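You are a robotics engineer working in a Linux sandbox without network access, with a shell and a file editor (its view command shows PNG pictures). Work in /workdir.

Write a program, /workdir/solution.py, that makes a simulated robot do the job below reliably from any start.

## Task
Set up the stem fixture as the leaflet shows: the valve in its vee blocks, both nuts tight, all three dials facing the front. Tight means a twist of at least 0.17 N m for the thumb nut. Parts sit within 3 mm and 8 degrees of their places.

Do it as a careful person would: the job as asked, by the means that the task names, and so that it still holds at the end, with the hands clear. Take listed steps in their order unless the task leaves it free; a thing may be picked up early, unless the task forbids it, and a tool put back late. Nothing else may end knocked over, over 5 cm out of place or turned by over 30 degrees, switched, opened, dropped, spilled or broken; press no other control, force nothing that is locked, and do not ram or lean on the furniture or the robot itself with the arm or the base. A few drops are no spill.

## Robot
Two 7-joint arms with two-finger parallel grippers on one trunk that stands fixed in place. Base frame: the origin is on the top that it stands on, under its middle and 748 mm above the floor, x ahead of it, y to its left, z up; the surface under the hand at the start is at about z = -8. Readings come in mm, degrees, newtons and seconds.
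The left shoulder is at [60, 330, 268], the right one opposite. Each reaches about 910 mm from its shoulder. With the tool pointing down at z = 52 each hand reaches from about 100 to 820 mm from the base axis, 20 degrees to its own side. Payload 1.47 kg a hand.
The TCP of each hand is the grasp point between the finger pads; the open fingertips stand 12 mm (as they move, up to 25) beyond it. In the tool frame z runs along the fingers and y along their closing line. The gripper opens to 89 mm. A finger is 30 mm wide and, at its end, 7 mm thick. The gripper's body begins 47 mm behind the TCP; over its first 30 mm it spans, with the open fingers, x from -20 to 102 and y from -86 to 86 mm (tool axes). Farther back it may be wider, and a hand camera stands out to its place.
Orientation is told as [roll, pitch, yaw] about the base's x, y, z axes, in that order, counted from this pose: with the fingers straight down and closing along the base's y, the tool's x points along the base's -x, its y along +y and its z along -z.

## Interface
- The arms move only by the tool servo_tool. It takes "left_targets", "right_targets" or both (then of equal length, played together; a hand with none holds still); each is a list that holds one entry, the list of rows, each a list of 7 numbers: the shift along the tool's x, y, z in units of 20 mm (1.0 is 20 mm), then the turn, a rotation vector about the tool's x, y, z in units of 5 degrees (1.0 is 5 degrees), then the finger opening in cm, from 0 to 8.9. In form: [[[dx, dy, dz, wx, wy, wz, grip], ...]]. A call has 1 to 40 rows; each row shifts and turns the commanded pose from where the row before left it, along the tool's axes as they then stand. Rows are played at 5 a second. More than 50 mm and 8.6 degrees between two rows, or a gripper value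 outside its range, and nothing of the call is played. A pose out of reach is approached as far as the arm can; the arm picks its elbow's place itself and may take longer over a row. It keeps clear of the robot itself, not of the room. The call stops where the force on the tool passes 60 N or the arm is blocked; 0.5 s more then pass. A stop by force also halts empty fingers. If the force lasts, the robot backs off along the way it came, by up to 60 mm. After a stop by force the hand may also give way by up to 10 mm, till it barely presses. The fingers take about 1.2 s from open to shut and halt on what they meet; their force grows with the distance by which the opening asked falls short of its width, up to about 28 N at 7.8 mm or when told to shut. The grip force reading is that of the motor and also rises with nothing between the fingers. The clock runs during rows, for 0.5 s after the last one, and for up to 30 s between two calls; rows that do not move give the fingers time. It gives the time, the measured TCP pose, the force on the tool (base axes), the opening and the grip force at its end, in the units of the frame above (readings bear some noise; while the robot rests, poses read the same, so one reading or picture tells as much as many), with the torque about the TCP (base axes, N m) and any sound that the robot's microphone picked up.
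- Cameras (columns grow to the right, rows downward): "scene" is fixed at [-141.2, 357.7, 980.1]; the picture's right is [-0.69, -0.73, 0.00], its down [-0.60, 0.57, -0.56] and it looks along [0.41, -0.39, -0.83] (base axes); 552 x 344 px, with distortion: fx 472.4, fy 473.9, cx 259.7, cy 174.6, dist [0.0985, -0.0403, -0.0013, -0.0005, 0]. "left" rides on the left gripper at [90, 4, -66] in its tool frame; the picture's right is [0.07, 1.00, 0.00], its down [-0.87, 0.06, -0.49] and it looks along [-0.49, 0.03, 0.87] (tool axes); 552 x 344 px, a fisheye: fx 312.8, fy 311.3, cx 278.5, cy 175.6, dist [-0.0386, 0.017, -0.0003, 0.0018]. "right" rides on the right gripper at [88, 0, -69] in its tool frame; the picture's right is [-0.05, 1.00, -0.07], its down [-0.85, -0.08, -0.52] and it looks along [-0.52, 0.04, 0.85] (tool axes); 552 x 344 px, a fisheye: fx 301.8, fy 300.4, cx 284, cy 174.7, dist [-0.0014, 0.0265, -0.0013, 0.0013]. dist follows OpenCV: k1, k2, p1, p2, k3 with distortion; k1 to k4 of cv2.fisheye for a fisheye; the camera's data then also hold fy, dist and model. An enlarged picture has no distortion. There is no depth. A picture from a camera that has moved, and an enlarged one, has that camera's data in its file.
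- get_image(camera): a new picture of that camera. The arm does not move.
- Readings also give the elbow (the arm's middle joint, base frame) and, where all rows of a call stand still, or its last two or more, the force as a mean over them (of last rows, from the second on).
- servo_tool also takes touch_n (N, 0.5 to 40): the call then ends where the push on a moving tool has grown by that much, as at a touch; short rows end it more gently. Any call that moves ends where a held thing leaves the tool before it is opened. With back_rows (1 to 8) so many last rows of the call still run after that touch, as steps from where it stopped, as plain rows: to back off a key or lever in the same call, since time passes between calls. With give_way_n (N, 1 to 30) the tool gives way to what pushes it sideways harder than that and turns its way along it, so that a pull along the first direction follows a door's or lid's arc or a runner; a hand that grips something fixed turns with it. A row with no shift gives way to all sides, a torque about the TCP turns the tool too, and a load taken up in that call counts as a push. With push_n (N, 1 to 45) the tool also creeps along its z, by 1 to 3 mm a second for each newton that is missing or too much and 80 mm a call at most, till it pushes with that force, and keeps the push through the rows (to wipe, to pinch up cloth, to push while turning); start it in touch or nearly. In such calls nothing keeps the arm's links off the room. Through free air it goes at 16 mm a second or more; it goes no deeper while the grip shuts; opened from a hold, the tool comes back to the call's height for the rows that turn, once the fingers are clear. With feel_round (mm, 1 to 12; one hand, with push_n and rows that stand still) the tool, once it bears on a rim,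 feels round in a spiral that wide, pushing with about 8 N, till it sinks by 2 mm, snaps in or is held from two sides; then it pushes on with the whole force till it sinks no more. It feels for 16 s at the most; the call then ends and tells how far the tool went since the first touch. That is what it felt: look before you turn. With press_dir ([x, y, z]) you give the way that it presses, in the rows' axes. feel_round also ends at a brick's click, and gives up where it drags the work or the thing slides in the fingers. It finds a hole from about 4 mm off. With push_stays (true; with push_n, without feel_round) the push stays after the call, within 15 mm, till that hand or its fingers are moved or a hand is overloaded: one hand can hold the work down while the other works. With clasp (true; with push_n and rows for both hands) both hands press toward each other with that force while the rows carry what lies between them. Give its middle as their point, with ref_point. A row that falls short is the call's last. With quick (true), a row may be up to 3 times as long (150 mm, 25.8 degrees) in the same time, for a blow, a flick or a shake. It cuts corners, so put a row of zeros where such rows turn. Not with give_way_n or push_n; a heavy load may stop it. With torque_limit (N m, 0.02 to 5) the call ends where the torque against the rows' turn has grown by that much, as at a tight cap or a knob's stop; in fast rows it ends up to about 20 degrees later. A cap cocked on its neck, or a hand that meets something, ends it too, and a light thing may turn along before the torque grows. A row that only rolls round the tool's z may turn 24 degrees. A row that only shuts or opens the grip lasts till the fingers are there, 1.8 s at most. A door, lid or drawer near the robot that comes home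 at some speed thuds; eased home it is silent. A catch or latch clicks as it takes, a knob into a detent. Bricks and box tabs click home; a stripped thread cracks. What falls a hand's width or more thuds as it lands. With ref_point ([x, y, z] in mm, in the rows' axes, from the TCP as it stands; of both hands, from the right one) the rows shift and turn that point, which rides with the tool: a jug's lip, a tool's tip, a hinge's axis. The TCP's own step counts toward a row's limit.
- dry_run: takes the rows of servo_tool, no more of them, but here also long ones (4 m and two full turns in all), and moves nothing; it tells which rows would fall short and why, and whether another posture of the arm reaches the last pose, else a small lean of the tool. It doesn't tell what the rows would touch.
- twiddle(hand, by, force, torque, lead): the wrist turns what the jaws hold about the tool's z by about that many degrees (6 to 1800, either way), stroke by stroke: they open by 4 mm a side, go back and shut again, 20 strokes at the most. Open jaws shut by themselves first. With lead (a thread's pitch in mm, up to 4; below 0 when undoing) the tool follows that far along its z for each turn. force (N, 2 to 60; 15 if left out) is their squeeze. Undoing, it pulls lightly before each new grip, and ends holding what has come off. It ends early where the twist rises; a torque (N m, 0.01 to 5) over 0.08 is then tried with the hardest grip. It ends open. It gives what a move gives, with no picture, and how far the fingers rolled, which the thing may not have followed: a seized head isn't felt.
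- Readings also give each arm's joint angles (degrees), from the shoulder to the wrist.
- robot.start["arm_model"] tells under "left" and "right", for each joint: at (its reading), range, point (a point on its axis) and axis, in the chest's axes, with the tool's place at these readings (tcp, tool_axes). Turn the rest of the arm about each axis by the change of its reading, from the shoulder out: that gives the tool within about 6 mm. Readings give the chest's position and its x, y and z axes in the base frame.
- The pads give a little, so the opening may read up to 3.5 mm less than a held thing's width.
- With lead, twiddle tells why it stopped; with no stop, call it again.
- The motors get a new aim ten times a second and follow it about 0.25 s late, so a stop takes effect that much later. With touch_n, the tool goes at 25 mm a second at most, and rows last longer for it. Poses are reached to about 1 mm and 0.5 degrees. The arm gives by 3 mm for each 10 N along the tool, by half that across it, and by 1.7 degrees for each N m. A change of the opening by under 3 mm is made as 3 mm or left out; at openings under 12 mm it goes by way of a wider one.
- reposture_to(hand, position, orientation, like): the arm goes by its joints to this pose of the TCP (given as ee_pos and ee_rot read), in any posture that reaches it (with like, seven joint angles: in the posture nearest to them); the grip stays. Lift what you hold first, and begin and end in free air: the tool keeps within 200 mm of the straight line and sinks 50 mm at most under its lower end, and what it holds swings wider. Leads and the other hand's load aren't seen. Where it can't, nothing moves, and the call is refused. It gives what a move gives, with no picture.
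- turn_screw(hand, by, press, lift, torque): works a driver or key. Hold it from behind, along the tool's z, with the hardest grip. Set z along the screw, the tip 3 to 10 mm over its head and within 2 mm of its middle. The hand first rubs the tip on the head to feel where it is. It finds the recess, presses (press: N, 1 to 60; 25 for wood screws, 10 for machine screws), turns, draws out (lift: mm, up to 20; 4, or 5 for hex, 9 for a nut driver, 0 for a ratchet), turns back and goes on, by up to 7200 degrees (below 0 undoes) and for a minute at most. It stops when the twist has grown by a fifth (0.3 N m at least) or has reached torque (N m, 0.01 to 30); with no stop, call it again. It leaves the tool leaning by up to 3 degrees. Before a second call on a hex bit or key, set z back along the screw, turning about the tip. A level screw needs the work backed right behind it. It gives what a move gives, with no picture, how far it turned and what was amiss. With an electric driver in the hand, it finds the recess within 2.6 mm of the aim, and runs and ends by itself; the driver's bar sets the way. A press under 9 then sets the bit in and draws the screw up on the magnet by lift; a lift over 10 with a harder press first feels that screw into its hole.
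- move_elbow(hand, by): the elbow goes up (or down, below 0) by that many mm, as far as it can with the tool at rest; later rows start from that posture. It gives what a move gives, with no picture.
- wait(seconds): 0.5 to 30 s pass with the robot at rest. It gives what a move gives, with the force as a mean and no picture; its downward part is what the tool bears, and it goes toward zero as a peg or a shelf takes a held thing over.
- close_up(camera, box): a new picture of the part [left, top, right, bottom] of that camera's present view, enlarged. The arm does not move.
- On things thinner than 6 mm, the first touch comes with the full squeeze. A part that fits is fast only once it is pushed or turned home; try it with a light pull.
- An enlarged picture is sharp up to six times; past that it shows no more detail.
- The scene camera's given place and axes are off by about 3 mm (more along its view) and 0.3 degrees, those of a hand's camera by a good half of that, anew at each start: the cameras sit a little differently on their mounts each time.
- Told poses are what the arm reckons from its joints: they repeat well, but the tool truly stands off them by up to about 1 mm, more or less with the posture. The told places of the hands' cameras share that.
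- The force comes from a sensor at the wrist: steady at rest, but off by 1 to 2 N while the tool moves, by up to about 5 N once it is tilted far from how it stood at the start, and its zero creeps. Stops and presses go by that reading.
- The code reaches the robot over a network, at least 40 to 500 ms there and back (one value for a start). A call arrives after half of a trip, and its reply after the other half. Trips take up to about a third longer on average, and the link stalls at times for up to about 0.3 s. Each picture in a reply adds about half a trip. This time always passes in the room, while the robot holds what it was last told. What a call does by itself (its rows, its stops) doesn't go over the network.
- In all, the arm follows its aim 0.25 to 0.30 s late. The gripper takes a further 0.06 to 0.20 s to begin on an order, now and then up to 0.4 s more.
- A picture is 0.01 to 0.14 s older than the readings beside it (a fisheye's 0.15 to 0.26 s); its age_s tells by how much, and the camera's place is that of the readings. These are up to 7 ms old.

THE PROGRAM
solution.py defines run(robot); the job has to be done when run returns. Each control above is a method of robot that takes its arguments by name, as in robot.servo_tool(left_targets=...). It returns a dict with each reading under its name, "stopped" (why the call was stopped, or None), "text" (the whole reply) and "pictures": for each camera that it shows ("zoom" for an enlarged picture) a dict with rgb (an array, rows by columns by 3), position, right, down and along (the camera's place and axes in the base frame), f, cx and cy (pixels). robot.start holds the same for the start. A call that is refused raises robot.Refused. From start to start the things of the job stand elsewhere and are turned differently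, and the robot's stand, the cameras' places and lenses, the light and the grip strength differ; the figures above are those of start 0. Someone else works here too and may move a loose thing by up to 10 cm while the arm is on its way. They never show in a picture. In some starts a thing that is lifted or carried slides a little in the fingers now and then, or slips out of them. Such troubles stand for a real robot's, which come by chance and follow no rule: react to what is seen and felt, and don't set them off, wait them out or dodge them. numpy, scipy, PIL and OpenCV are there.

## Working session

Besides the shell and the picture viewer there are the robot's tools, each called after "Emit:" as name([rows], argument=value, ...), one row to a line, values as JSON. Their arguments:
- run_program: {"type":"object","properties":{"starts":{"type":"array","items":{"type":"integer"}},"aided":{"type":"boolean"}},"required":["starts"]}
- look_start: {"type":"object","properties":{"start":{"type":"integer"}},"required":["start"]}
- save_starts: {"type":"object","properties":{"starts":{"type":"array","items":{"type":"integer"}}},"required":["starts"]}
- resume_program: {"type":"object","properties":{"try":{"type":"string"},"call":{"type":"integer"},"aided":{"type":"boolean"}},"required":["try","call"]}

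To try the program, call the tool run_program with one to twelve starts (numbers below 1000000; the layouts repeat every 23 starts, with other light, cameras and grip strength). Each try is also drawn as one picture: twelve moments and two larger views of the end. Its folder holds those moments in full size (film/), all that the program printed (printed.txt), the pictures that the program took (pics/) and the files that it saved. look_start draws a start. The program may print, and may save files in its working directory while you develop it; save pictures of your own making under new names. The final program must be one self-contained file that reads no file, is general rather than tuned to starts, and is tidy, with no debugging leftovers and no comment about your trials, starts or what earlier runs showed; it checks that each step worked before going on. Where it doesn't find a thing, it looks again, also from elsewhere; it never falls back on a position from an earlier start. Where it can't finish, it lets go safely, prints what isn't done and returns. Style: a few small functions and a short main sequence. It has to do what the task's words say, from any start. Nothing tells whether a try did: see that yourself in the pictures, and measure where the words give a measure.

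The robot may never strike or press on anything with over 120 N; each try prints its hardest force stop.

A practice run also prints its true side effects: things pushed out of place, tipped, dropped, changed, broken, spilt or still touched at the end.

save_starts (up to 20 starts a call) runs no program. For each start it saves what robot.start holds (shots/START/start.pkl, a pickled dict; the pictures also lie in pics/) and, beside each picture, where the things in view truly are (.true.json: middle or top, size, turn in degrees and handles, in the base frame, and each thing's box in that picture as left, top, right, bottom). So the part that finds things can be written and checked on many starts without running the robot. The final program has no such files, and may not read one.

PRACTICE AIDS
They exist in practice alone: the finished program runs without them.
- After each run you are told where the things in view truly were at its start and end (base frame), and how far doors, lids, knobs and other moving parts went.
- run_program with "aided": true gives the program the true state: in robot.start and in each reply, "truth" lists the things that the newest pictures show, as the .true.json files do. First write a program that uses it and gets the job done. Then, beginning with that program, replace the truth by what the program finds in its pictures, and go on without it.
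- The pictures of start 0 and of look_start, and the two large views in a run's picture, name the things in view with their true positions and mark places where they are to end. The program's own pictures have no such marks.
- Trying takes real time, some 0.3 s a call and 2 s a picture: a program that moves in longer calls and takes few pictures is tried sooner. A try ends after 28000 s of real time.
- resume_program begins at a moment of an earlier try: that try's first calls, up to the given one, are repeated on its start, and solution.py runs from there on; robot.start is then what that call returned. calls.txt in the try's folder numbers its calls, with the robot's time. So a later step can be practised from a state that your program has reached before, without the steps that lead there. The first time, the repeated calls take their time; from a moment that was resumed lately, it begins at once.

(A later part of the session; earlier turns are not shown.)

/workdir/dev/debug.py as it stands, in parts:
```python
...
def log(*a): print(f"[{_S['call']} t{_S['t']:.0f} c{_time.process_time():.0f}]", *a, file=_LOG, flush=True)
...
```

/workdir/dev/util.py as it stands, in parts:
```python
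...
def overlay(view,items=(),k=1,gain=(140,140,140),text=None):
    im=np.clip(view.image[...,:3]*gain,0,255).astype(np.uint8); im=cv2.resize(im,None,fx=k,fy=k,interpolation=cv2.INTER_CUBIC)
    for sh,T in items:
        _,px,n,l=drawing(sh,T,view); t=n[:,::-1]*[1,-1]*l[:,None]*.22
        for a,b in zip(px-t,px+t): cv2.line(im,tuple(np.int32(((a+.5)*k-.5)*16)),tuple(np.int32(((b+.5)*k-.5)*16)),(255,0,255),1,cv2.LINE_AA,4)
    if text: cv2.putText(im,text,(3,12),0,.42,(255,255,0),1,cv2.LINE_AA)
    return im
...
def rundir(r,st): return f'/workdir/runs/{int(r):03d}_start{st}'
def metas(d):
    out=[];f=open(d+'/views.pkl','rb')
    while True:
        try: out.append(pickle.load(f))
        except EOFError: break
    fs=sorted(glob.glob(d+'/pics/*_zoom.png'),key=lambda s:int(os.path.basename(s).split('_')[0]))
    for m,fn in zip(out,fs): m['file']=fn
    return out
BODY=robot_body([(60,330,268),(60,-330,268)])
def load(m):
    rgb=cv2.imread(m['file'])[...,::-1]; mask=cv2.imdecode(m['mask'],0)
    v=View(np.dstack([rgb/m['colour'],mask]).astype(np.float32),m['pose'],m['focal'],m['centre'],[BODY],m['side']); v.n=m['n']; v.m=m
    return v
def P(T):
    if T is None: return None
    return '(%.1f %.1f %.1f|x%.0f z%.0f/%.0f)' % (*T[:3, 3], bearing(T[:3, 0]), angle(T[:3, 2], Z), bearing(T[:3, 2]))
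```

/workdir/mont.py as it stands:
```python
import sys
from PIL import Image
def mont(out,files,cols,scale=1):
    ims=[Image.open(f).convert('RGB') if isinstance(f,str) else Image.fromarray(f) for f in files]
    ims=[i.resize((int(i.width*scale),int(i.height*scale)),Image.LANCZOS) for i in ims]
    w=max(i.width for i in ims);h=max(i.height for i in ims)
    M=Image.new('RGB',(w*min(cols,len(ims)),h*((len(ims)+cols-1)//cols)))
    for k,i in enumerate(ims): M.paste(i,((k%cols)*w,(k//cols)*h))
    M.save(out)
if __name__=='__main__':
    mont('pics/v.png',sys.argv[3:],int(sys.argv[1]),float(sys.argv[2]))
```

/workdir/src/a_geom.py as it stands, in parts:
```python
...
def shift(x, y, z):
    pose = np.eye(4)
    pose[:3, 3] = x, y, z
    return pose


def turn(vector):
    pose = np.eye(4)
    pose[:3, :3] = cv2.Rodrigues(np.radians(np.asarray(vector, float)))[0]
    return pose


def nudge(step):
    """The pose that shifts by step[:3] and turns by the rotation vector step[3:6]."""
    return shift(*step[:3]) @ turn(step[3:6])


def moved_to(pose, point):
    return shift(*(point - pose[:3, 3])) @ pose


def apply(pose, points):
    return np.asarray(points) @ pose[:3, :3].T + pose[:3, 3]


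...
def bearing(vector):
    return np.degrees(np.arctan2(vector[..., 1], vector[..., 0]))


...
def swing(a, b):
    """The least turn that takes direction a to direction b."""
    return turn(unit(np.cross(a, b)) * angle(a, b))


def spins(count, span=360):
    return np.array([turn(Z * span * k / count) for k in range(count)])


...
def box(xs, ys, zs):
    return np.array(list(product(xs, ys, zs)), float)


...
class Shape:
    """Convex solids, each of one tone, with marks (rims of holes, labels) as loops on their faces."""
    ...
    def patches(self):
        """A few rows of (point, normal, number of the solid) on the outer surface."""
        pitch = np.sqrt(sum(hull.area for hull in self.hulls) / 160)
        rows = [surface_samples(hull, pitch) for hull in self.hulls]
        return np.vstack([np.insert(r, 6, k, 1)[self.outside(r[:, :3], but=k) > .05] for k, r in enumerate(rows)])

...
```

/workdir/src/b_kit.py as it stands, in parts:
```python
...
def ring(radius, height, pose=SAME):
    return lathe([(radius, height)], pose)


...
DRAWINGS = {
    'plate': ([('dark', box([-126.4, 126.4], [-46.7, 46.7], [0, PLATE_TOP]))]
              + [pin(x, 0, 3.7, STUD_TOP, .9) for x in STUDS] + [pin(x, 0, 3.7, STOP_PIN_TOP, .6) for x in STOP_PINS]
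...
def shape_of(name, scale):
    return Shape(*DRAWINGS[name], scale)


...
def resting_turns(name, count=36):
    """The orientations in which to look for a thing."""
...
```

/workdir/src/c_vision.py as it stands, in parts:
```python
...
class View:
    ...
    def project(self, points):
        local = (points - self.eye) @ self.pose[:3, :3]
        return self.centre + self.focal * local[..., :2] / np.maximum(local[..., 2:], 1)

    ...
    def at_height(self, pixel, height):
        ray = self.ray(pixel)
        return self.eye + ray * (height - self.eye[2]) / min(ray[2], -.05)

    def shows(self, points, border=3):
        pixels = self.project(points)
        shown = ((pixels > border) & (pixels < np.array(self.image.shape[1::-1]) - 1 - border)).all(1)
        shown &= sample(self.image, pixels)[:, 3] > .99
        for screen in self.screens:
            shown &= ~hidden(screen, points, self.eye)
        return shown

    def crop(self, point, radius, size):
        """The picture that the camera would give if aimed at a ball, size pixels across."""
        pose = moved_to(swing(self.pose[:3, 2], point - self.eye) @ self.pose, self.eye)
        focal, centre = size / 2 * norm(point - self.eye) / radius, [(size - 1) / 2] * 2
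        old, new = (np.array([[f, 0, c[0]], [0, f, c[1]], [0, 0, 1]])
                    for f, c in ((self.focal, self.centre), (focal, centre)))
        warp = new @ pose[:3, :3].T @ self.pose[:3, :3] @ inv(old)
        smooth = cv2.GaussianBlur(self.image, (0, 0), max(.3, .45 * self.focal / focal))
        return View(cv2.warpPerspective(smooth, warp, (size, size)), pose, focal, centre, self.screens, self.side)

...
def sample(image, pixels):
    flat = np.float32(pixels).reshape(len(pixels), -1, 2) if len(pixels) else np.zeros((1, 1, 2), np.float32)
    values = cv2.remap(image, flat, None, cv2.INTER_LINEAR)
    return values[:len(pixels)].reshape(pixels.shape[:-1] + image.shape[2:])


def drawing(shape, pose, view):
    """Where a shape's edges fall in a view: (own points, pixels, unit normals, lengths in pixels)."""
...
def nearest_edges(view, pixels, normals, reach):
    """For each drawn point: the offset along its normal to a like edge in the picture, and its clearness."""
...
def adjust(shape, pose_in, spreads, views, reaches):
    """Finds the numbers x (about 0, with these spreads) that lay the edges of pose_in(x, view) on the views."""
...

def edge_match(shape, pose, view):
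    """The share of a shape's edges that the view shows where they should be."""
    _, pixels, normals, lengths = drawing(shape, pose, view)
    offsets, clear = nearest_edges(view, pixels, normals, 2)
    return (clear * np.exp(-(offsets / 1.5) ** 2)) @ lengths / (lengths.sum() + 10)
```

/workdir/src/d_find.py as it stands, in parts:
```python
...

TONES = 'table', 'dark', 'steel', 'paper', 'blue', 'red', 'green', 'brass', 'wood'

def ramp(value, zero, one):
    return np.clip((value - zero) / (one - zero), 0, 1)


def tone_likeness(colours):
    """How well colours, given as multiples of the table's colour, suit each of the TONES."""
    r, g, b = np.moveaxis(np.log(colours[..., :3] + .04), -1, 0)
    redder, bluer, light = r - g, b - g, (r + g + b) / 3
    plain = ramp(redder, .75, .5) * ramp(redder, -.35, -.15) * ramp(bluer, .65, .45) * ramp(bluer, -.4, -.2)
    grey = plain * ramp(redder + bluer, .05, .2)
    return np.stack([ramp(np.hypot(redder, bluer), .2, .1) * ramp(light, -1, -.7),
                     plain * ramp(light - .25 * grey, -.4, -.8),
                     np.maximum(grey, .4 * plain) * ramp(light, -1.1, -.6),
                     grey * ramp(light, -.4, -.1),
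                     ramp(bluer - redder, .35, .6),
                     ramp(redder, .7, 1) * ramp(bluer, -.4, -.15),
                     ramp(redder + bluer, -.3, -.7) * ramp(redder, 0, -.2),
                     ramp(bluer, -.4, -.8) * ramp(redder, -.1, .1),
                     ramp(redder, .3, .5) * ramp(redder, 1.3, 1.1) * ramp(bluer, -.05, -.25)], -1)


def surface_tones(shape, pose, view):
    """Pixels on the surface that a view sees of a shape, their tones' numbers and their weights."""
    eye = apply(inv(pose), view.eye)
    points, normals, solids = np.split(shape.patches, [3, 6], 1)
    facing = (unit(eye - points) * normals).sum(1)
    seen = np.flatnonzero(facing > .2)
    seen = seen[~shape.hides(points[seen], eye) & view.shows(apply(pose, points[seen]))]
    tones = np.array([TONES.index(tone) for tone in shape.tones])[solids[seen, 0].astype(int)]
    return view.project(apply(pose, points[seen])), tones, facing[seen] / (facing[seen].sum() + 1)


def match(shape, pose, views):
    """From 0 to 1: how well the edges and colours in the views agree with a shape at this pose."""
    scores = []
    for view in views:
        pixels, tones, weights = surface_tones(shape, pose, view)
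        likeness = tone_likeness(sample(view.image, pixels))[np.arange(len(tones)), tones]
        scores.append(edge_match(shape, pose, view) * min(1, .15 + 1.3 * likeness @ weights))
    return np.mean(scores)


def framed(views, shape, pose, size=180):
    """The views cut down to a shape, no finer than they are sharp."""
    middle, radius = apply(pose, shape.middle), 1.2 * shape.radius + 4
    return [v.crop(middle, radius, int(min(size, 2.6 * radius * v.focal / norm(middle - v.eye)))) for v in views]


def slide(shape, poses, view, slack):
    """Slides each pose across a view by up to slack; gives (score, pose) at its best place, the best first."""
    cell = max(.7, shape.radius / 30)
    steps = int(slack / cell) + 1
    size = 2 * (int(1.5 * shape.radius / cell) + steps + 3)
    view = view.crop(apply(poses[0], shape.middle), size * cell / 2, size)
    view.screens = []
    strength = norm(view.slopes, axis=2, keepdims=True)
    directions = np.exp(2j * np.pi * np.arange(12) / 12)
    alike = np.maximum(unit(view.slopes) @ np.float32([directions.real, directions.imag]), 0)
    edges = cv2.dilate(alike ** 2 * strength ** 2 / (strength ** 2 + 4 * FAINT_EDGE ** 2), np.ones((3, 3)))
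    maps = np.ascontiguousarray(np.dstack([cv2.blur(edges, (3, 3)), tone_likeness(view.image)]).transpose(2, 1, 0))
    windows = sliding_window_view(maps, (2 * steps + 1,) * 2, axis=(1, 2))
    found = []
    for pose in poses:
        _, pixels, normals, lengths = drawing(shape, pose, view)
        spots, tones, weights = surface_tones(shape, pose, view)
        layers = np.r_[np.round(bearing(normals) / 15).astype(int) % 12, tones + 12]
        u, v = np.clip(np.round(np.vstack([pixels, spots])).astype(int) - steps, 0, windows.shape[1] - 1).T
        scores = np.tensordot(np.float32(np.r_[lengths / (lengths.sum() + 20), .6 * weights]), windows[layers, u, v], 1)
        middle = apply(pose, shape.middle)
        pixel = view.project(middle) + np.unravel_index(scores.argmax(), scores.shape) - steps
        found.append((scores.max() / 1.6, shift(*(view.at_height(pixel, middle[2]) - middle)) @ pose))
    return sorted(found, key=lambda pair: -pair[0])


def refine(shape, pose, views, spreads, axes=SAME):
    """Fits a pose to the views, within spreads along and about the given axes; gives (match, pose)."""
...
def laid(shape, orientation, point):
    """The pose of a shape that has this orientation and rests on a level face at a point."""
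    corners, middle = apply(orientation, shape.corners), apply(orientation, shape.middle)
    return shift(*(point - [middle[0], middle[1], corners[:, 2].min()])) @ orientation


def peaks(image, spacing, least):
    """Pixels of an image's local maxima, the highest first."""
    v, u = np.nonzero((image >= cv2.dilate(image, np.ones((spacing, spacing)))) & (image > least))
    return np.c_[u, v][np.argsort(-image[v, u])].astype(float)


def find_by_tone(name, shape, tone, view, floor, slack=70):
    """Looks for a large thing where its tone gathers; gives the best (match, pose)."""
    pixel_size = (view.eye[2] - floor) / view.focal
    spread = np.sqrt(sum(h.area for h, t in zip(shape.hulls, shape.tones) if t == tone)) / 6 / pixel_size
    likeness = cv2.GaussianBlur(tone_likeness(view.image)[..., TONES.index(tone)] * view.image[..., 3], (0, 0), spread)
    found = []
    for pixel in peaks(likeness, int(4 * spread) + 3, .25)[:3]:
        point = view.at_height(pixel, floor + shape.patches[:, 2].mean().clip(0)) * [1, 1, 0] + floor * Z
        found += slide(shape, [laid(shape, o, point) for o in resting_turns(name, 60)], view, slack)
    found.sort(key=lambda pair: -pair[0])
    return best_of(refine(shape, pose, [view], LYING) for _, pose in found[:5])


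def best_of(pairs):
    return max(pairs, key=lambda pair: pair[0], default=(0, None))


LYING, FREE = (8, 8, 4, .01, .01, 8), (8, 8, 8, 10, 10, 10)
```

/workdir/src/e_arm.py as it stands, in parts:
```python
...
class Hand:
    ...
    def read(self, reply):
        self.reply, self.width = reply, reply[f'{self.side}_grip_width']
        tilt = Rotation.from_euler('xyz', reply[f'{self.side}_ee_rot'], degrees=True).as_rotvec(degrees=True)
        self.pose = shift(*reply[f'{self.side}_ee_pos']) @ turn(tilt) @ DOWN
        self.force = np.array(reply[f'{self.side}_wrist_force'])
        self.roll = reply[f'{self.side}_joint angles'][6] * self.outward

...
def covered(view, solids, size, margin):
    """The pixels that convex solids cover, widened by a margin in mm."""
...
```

View /workdir/pics/v.png

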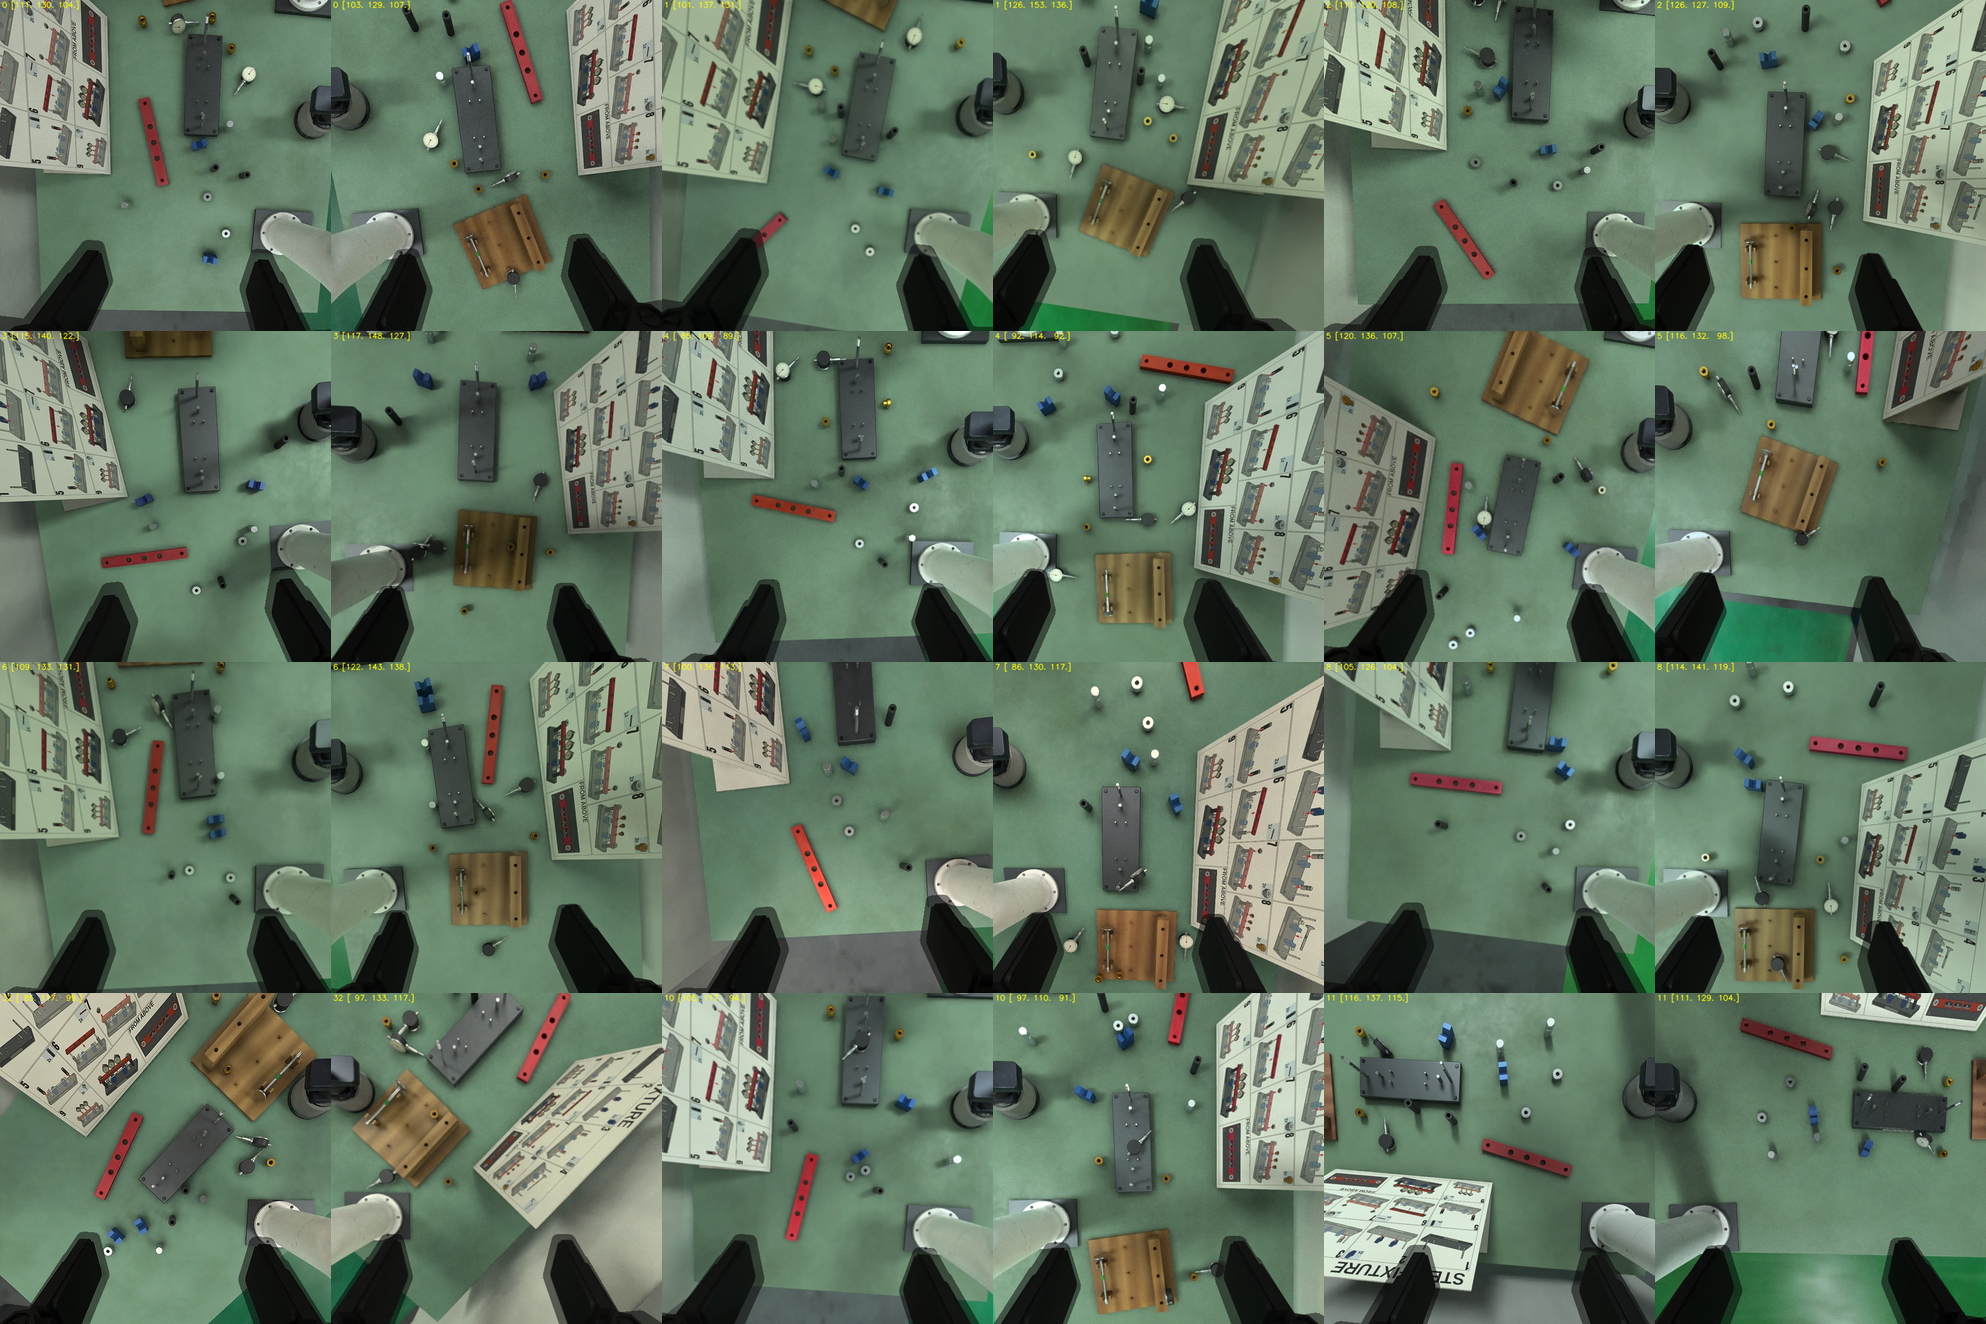

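```bash
cd /workdir && python3 - <<'E'
p='src/d_find.py'; s=open(p).read()
s=s.replace("TONES = 'table', 'dark', 'steel',","TONES = 'table', 'dark', 'iron', 'steel',")
s=s.replace("""                     np.maximum(grey, .4 * plain) * ramp(light, -1.1, -.6),""","""                     np.maximum(grey * ramp(light, .3, 0), plain * ramp(light, -.6, -.9)),
                     np.maximum(grey, .4 * plain) * ramp(light, -1.1, -.6),""")
a=s.index('def match('); b=s.index('def framed(')
s=s[:a]+'''def match(shape, pose, views):
    """From 0 to 1: how well the edges and colours in the views agree with a shape at this pose."""
    agreeing, expected = 0, 15
    for view in views:
        spots, tones, weights = surface_tones(shape, pose, view)
        likeness = tone_likeness(sample(view.image, spots))[np.arange(len(tones)), tones] @ weights
        _, pixels, normals, lengths = drawing(shape, pose, view)
        offsets, clear = nearest_edges(view, pixels, normals, 2)
        agreeing += (clear * np.exp(-(offsets / 1.5) ** 2)) @ lengths * min(1, .15 + 1.3 * likeness)
        expected += lengths.sum()
    return agreeing / expected


'''+s[b:]
open(p,'w').write(s)
p='src/c_vision.py'; s=open(p).read()
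s=s[:s.index('def edge_match')]
open(p,'w').write(s)
p='src/b_kit.py'; s=open(p).read()
s=s.replace("'plate': ([('dark', box","'plate': ([('iron', box")
open(p,'w').write(s)
E
cat > t6.py <<'E'
exec(open('/workdir/dev/util.py').read())
def blank(v):
    v.image[covered(v,BODY.shape.solids[:2]+[BODY.shape.solids[k] for k in (3,6)],(552,552),8),3]=0
def sized(name,pose,views,scale,sp=.04,zs=6):
    for k in range(2):
        sh=shape_of(name,scale); cuts=framed(views,sh,pose,400)
        f=lambda x,v: pose@nudge([*x[:3],0,0,x[3]])@np.diag([1+x[4]]*3+[1])
        x=adjust(sh,f,(6,6,zs,3,sp),cuts,(4,3,2,2)); pose=pose@nudge([*x[:3],0,0,x[3]]); scale=round(scale*(1+x[4]),3)
    return match(shape_of(name,scale),pose,cuts),pose,scale
ims=[]
for st in (0,1,2,3,4,5,6,7,8,32,10,11):
    V=[load(m) for m in metas(rundir(8,st))[:2]]; [blank(v) for v in V]; t=time.process_time()
    sh=shape_of('plate',1.03); sc,T=best_of(refine(sh,T,V,LYING) for s_,T in [find_by_tone('plate',sh,'iron',v,-6) for v in V] if T is not None)
    sc,T,k=sized('plate',T,V,1.03); o=f'{st} plate {sc:.2f} {P(T)} {k} flip {match(shape_of("plate",k),T@turn(180*Z),framed(V,sh,T,400)):.2f}'; it=[(shape_of('plate',k),T)]
    for nm,tone in (('tray','wood'),('leaflet','paper')):
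        sh=shape_of(nm,k); s2,U=best_of(refine(sh,U,V,LYING) for s_,U in [find_by_tone(nm,sh,tone,v,T[2,3],70 if nm=='tray' else 200) for v in V] if U is not None)
        if U is None: continue
        s2,U,k2=sized(nm,U,V,k,zs=.5); L=inv(T)@U; o+=f' | {nm} {s2:.2f} {L[:3,3].round()} {bearing(L[:3,0]):.0f} {k2}'; it.append((shape_of(nm,k2),U))
    print(o,round(time.process_time()-t,1))
    ims+=[overlay(v,it,gain=(100,130,105),text=str(st)) for v in V]
mont('pics/v.png',ims,6,.6)
E
OMP_NUM_THREADS=1 python3 t6.py
```

```text
0 plate 0.46 (318.2 -55.5 -12.6|x-88 z0/-97) 1.029 flip 0.44 | tray 0.57 [327.  31.  -8.] 16 1.028 | leaflet 0.34 [-42. 347.   1.] -8 1.002 2.4
1 plate 0.42 (519.8 692.7 -6.0|x175 z0/174) 1.03 flip 0.38 | tray 0.32 [  97. 1007.   -9.] 76 1.016 | leaflet 0.43 [-128.  697.   -0.] 90 1.04 2.2
2 plate 0.58 (313.1 -103.9 2.1|x-91 z0/-37) 1.039 flip 0.54 | tray 0.51 [310.   2.   2.] 3 1.039 | leaflet 0.47 [-31. 217.   2.] 0 1.039 2.5
3 plate 0.54 (313.2 34.7 -3.9|x-92 z0/67) 1.005 flip 0.52 | tray 0.41 [312.  60.   2.] -3 1.007 | leaflet 0.44 [ 79. 300.   0.] 9 1.001 2.6
4 plate 0.49 (310.2 -82.2 -6.9|x-87 z0/-102) 1.007 flip 0.45 | leaflet 0.39 [ 70. 321.   1.] -5 1.007 2.1
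5 plate 0.54 (330.3 182.8 -7.6|x-96 z0/103) 1.001 flip 0.50 | tray 0.39 [322.   8.   3.] -12 0.997 | leaflet 0.29 [-48. 299.   1.] 1 1.001 2.5
6 plate 0.44 (300.1 -39.9 -11.9|x-86 z0/-160) 1.017 flip 0.39 | tray 0.34 [306.  60. -10.] -5 1.016 | leaflet 0.16 [-47. 331.   0.] 3 1.013 2.2
7 plate 0.62 (302.1 -187.9 3.4|x-91 z0/1) 1.046 flip 0.59 | tray 0.62 [295.  44.  -0.] 0 1.046 | leaflet 0.89 [-642.   54.    0.] 90 1.046 2.2
8 plate 0.50 (280.9 -159.5 -9.9|x85 z0/-9) 1.032 flip 0.47 | leaflet 0.41 [-279. -443.    2.] 170 1.032 1.9
32 plate 0.60 (316.0 149.4 -2.2|x-132 z0/-105) 1.043 flip 0.56 | tray 0.49 [290.  42.  -1.] -0 1.05 | leaflet 0.46 [ 62. 480.   2.] -1 1.045 2.6
10 plate 0.49 (293.6 -117.9 -9.1|x-89 z0/-45) 1.032 flip 0.48 | tray 0.58 [352. -12.   3.] 5 1.031 | leaflet 0.33 [-77. 302.  -1.] -0 1.031 2.3
11 plate 0.39 (574.9 -31.5 -1.7|x-4 z0/-69) 1.002 flip 0.37 | leaflet 0.68 [100. 237.  -2.] -0 1.015 2.1
```

View /workdir/pics/v.png

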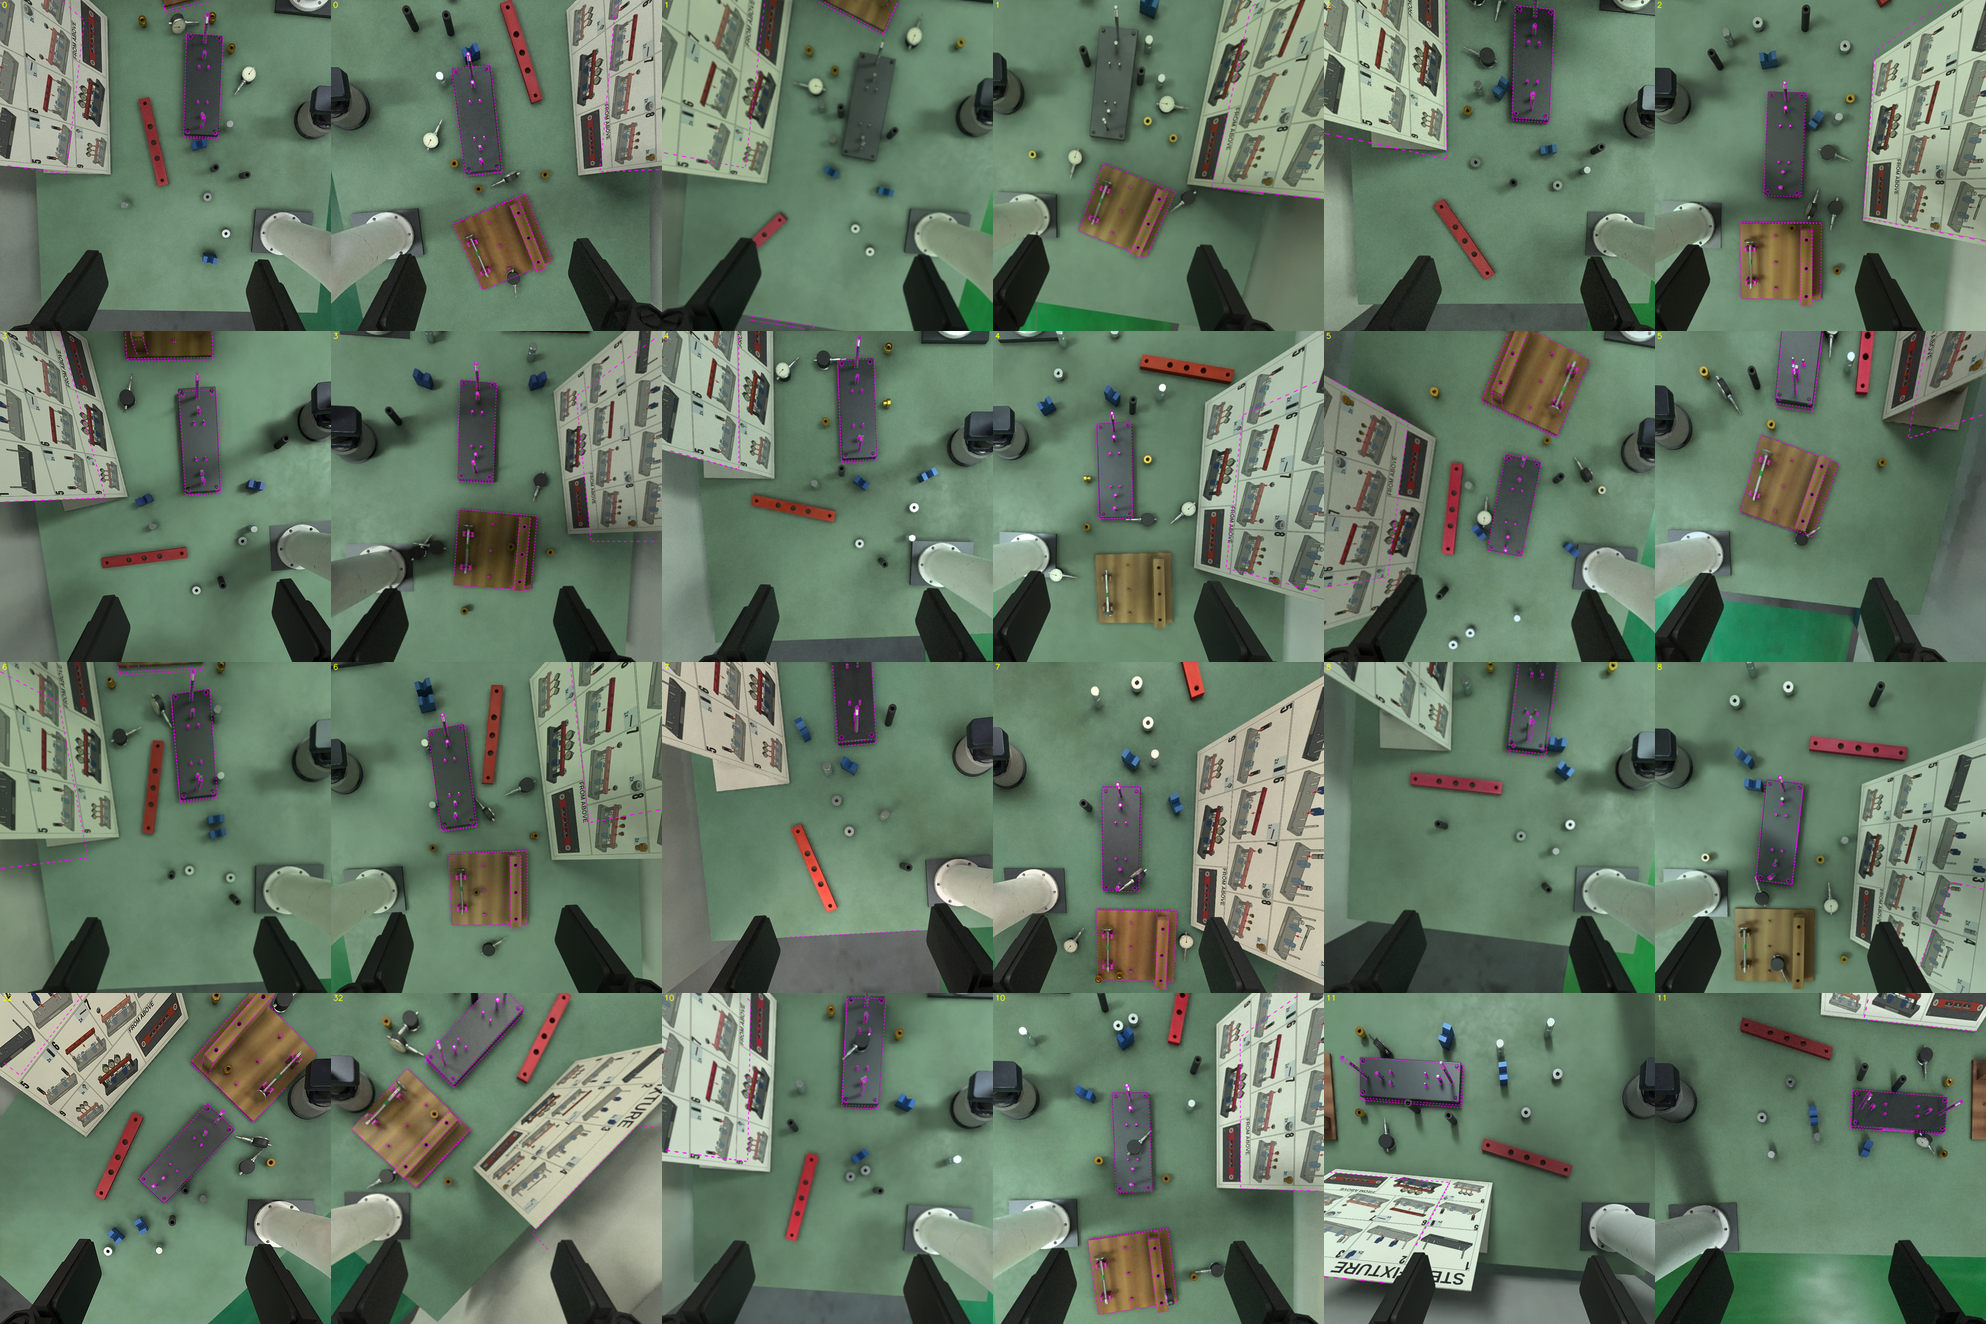

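```bash
cd /workdir && python3 -c "import matplotlib; print(matplotlib.__version__)"; cat >> dev/util.py <<'E'
NAMES={'vee block':'vee block','end stop':'end stop','spacer pillar':'pillar','gauge bridge':'bridge','setting valve':'valve','gauge bush':'bush','dial gauge':'dial','thumb nut':'nut'}
def truth_of(ms):
    out={}
    for m in ms:
        for t in m['truth'] or []: out[(t['name'],tuple(t['centre']))]=dict(t,name=NAMES[t['name']])
    return list(out.values())
E
cat > t7.py <<'E'
exec(open('/workdir/dev/util.py').read())
PL={0:(318,-55,-88),1:(300,40,-99),2:(313,-104,-91),3:(313,35,-92),4:(310,-82,-87),5:(330,183,-96),6:(300,-40,-86),7:(302,-188,-91),8:(281,-160,-95),32:(316,149,-132),10:(294,-118,-89),11:(575,-31,-4)}
C={k:[] for k in ('table','plate','tray','paper','vee block','bush','bridge','pillar','nut')}
for st in PL:
    ms=metas(rundir(8,st)); tr=truth_of(ms); T=shift(*PL[st][:2],-5)@turn(PL[st][2]*Z)
    for m in ms[:2]:
        v=load(m); g=np.random.default_rng(0).uniform(-1,1,(30,3))
        pts={'plate':apply(T,g*[100,30,0]+15*Z),'paper':apply(T,g*[60,10,0]+[0,300,100]),'table':apply(T,g*[200,50,0]+[-100,-140,0])}
        for t in tr:
            c=np.array(t['centre']);n=t['name']
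            if n=='valve': pts['tray']=c+apply(turn(PL[st][2]*Z),g*[50,30,0]+[0,70,-20])
            if n in('bush','nut'): pts[n]=np.vstack([pts.get(n,np.zeros((0,3))),c+ring(8,8)[::4]])
            if n in('vee block','pillar'): pts[n]=np.vstack([pts.get(n,np.zeros((0,3))),c+g[:10]*[4,4,10]])
            if n=='bridge': pts[n]=c+np.vstack([apply(turn((t['yaw'])*Z),g[:10]*[8,8,0]+[x,0,6]) for x in(-75,75)])
        for k,p in pts.items():
            p=p[v.shows(p)]
            if len(p): C[k].append((sample(v.image,v.project(p))[:,:3],m['colour']))
cols=dict(zip(C,[(0,200,0),(120,120,120),(160,100,40),(255,255,255),(60,100,255),(255,220,0),(255,0,0),(160,0,200),(0,255,255)]))
ims=[]
for norm_ in (0,1):
  for ax in (0,1):
    im=np.zeros((640,900,3),np.uint8); f=lambda a,b:(int(400+a*250),int(320-b*(180 if ax==0 else 130)))
    for t in np.arange(-2,2.1,.5): cv2.line(im,f(t,-3),f(t,3),(50,50,50) if t else (110,110,110)); cv2.line(im,f(-3,t),f(3,t),(50,50,50) if t else (110,110,110))
    for k,l in C.items():
        for c,tc in l:
            if norm_: c=c*tc/tc.mean()
            r,g,b=np.log(c+.04).T
            for a,bb in zip(r-g,b-g if ax==0 else (r+g+b)/3): cv2.circle(im,f(a,bb),1,cols[k],-1)
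    ims.append(im)
mont('pics/v.png',ims,2,1)
E
OMP_NUM_THREADS=1 python3 t7.py
```

```text
Traceback (most recent call last):
  File "<string>", line 1, in <module>
    import matplotlib; print(matplotlib.__version__)
    ^^^^^^^^^^^^^^^^^
ModuleNotFoundError: No module named 'matplotlib'
```

View /workdir/pics/v.png

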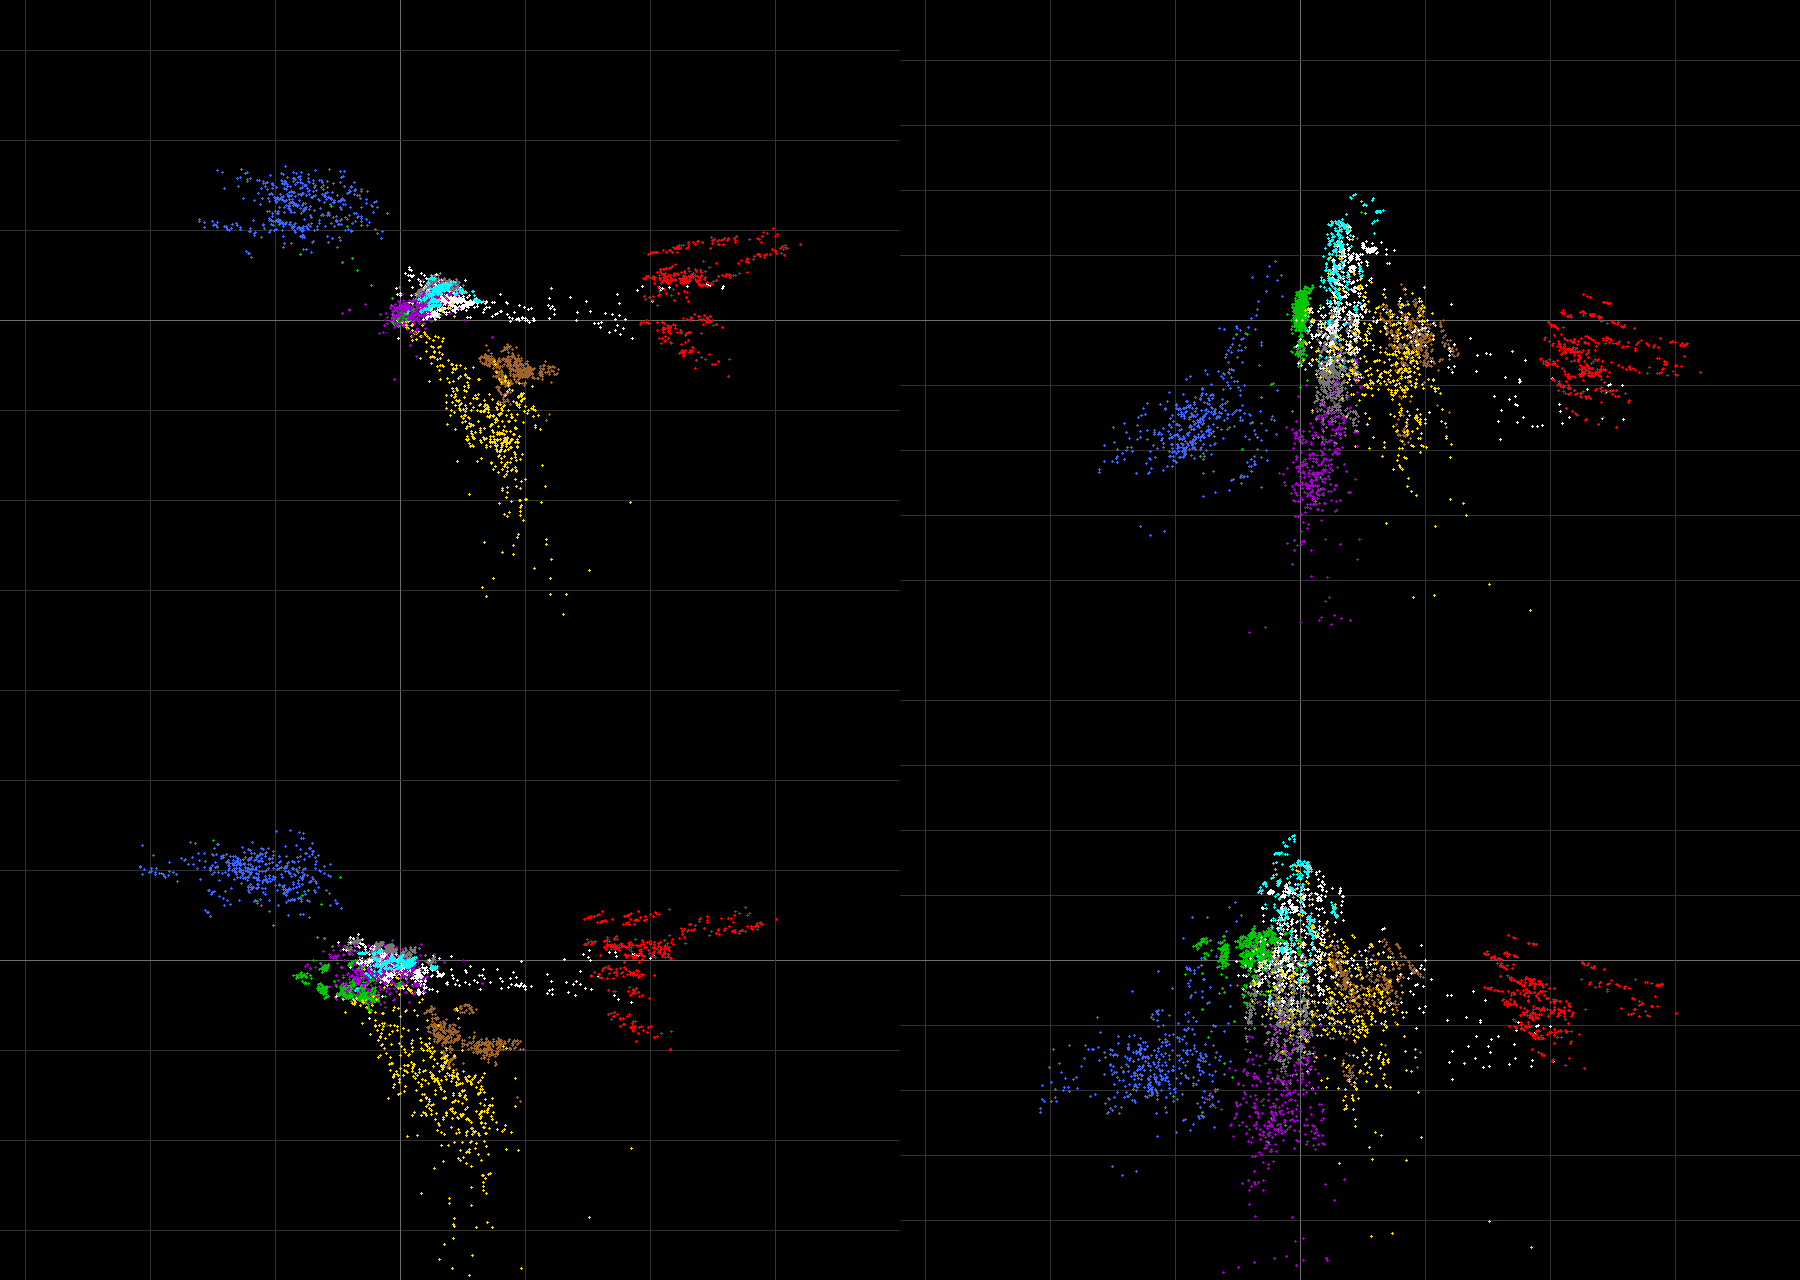

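```bash
cd /workdir && python3 - <<'E'
p='src/c_vision.py'; s=open(p).read()
a=s.index('    def crop('); b=s.index("        old, new = (")
s=s[:a]+'''    def crop(self, point, radius, size, level=False):
        """The picture of a ball, size pixels across, if the camera were aimed at it or (level) straight down."""
        pose = moved_to(swing(self.pose[:3, 2], -Z if level else point - self.eye) @ self.pose, self.eye)
        local = apply(inv(pose), point)
        focal, centre = size / 2 * local[2] / radius, (size - 1) / 2 - size / 2 * local[:2] / radius
'''+s[b:]
open(p,'w').write(s)
p='src/d_find.py'; s=open(p).read()
a=s.index("TONES = "); b=s.index('def surface_tones')
s=s[:a]+'''# Each tone: the least and the most by which it is redder, bluer and lighter than the table (as logarithms),
# and the change of hue over which the likeness fades.
TONES = {
    'table': ((-.04, -.04, -.6), (.04, .04, .3), .08), 'paper': ((.1, .04, -.2), (.35, .25, .9), .08),
    'iron': ((.07, .08, -1.1), (.3, .3, -.1), .1), 'steel': ((.06, .04, -.5), (.35, .28, 1.2), .18),
    'dark': ((-.08, -.08, -3), (.3, .28, -.7), .2), 'blue': ((-1.2, .38, -1.6), (-.08, 1.1, .6), .2),
    'red': ((.85, -.4, -1.4), (2.2, .7, .4), .25), 'green': ((-1.5, -.9, -1), (-.3, 0, .5), .2),
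    'brass': ((.12, -1.8, -1.4), (.7, -.42, .7), .25), 'wood': ((.3, -.45, -.8), (.85, -.12, .4), .13),
}


def ramp(value, zero, one):
    return np.clip((value - zero) / (one - zero), 0, 1)


def tone_likeness(colours, tones=TONES):
    """How well colours, given as multiples of the table's colour, suit each of the tones."""
    traits = np.log(colours[..., :3] + .04) @ np.float32([[1, 0, 1 / 3], [-1, -1, 1 / 3], [0, 1, 1 / 3]])
    gaps = [norm((traits - np.clip(traits, low, high)) / [fade, fade, .4], axis=-1)
            for low, high, fade in map(TONES.get, tones)]
    return np.float32(1 - np.stack(gaps, -1).clip(0, 1)) * colours[..., 3:]


'''+s[b:]
s=s.replace("TONES.index(tone) for","list(TONES).index(tone) for")
s=s.replace("size * cell / 2, size)\n","size * cell / 2, size, level=True)\n")
a=s.index('def match('); b=s.index('def framed(')
s=s[:a]+'''def match(shape, pose, views):
    """From 0 to 1: how well the edges and colours in the views agree with a shape at this pose."""
    agreeing, expected, shown = 0, 15, max(view.shows(apply(pose, shape.patches[::3, :3])).mean() for view in views)
    for view in views:
        spots, tones, weights = surface_tones(shape, pose, view)
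        likeness = tone_likeness(sample(view.image, spots))[np.arange(len(tones)), tones] @ weights
        _, pixels, normals, lengths = drawing(shape, pose, view)
        offsets, clear = nearest_edges(view, pixels, normals, 2)
        agreeing += (clear * np.exp(-(offsets / 1.5) ** 2)) @ lengths * min(1, .15 + 1.2 * likeness)
        expected += lengths.sum()
    return agreeing / expected * ramp(shown, .1, .55)


'''+s[b:]
a=s.index('def find_by_tone'); b=s.index('def best_of')
s=s[:a]+'''def tone_spots(shape, view, floor):
    """The spots of the table over which the tone of a large shape's first solid gathers."""
    spread = np.sqrt(shape.hulls[0].area) / 8 * view.focal / (view.eye[2] - floor)
    likeness = cv2.GaussianBlur(tone_likeness(view.image, shape.tones[:1]), (0, 0), spread)
    return [view.at_height(pixel, floor + 10) - 10 * Z for pixel in peaks(likeness, int(5 * spread) + 3, .3)[:4]]


def find_large(name, shape, points, views, slack=70, turns=None):
    """The best (match, pose) of a large thing that stands near one of the points."""
    turns, found = resting_turns(name, 60) if turns is None else turns, []
    for point, view in product(points, views):
        if view.shows(np.array([point]))[0]:
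            found += slide(shape, [laid(shape, orientation, point) for orientation in turns], view, slack)[:3]
    found.sort(key=lambda pair: -pair[0])
    return best_of(refine(shape, pose, views, LYING) for _, pose in found[:6])


'''+s[b:]
open(p,'w').write(s)
E
python3 - <<'E'
s=open('/workdir/t6.py').read()
a=s.index('ims=[]')
s=s[:a]+'''ims=[]
for st in (0,1,2,3,4,5,6,7,8,32,10,11):
    V=[load(m) for m in metas(rundir(8,st))[:2]]; t=time.process_time()
    sh=shape_of('plate',1.03); sc,T=find_large('plate',sh,[p for v in V for p in tone_spots(sh,v,-6)],V)
    sc,T,k=sized('plate',T,V,1.03); o=f'{st} plate {sc:.2f} {P(T)} {k} flip {match(shape_of("plate",k),T@turn(180*Z),framed(V,sh,T,400)):.2f} {time.process_time()-t:.1f}s'; it=[(shape_of('plate',k),T)]
    sh=shape_of('tray',k); s2,U=find_large('tray',sh,[p for v in V for p in tone_spots(sh,v,-6)],V)
    if U is not None: it.append((sh,U)); o+=f' | tray {s2:.2f}'
    strip=Shape([('paper', apply(turn(60 * X), box([-200, 200], [0, 40], [-.5, 0]))),('table',box([-200,200],[-30,-.6],[-.3,0]))])
    s2,U=best_of(find_large('',strip,[apply(T@f,[x,220,0]) for x in (-80,80)],V,110,[T@f@turn(a*Z) for a in range(-24,25,2)]) for f in spins(2))
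    sh=shape_of('leaflet',1.); s3,U=refine(sh,U,V,LYING)
    s3,U,k2=sized('leaflet',U,V,1.,zs=.5,sp=.3); L=inv(T)@U; o+=f' | leaflet {s2:.2f} {s3:.2f} {L[:3,3].round()} {bearing(L[:3,0]):.0f} {k2}'; it.append((shape_of('leaflet',k2),U))
    print(o,round(time.process_time()-t,1))
    ims+=[overlay(v,it,gain=(100,130,105),text=str(st)) for v in V]
mont('pics/v.png',ims,6,.6)
'''
open('/workdir/t6.py','w').write(s)
E
OMP_NUM_THREADS=1 python3 t6.py
```

```text
0 plate 0.45 (318.3 -55.5 -12.7|x-88 z0/-146) 1.029 flip 0.44 1.8s | tray 0.49 | leaflet 0.38 0.84 [-39. 256.  -2.] 1 0.993 3.0
1 plate 0.52 (291.2 17.9 -3.6|x85 z0/9) 0.984 flip 0.52 1.5s | tray 0.44 | leaflet 0.41 0.58 [ -14. -233.    2.] 179 0.999 3.0
2 plate 0.58 (313.1 -103.9 2.1|x-91 z0/-46) 1.039 flip 0.54 2.0s | tray 0.57 | leaflet 0.33 0.87 [-17. 217.   2.] 0 1.005 3.1
3 plate 0.54 (313.2 34.7 -3.9|x-92 z0/68) 1.005 flip 0.52 1.5s | tray 0.55 | leaflet 0.35 0.73 [ 77. 240.  -6.] 9 0.992 2.9
4 plate 0.49 (310.1 -82.1 -6.7|x-87 z0/-81) 1.007 flip 0.44 1.9s | tray 0.60 | leaflet 0.31 0.67 [ 40. 225.   7.] -3 1.004 3.0
5 plate 0.53 (330.3 182.8 -7.6|x-96 z0/-29) 1.001 flip 0.50 2.1s | tray 0.50 | leaflet 0.38 0.79 [-76. 223.  10.] 0 1.001 3.5
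6 plate 0.38 (301.1 -42.7 -9.1|x-86 z0/68) 1.027 flip 0.36 1.9s | tray 0.43 | leaflet 0.41 0.45 [ 40. 230.  -1.] 2 0.996 3.0
7 plate 0.61 (302.0 -187.9 3.3|x-91 z0/-32) 1.046 flip 0.59 1.7s | tray 0.61 | leaflet 0.39 0.65 [-18. 191.   0.] 1 0.997 2.8
8 plate 0.50 (280.9 -159.5 -9.9|x85 z0/15) 1.032 flip 0.47 2.0s | tray 0.58 | leaflet 0.33 0.76 [ -62. -214.    1.] -177 1.011 3.1
32 plate 0.59 (316.0 149.4 -2.3|x-133 z0/-99) 1.043 flip 0.55 2.2s | tray 0.56 | leaflet 0.48 0.90 [ 52. 233.   4.] -1 0.993 3.7
10 plate 0.49 (293.6 -117.9 -9.1|x-89 z0/-28) 1.032 flip 0.48 2.2s | tray 0.61 | leaflet 0.39 0.55 [-74. 234.   0.] -1 0.994 3.4
11 plate 0.56 (574.7 -33.7 3.0|x-4 z0/12) 0.979 flip 0.51 1.8s | tray 0.14 | leaflet 0.46 0.83 [-15. 230.   5.] -1 0.999 3.2
```

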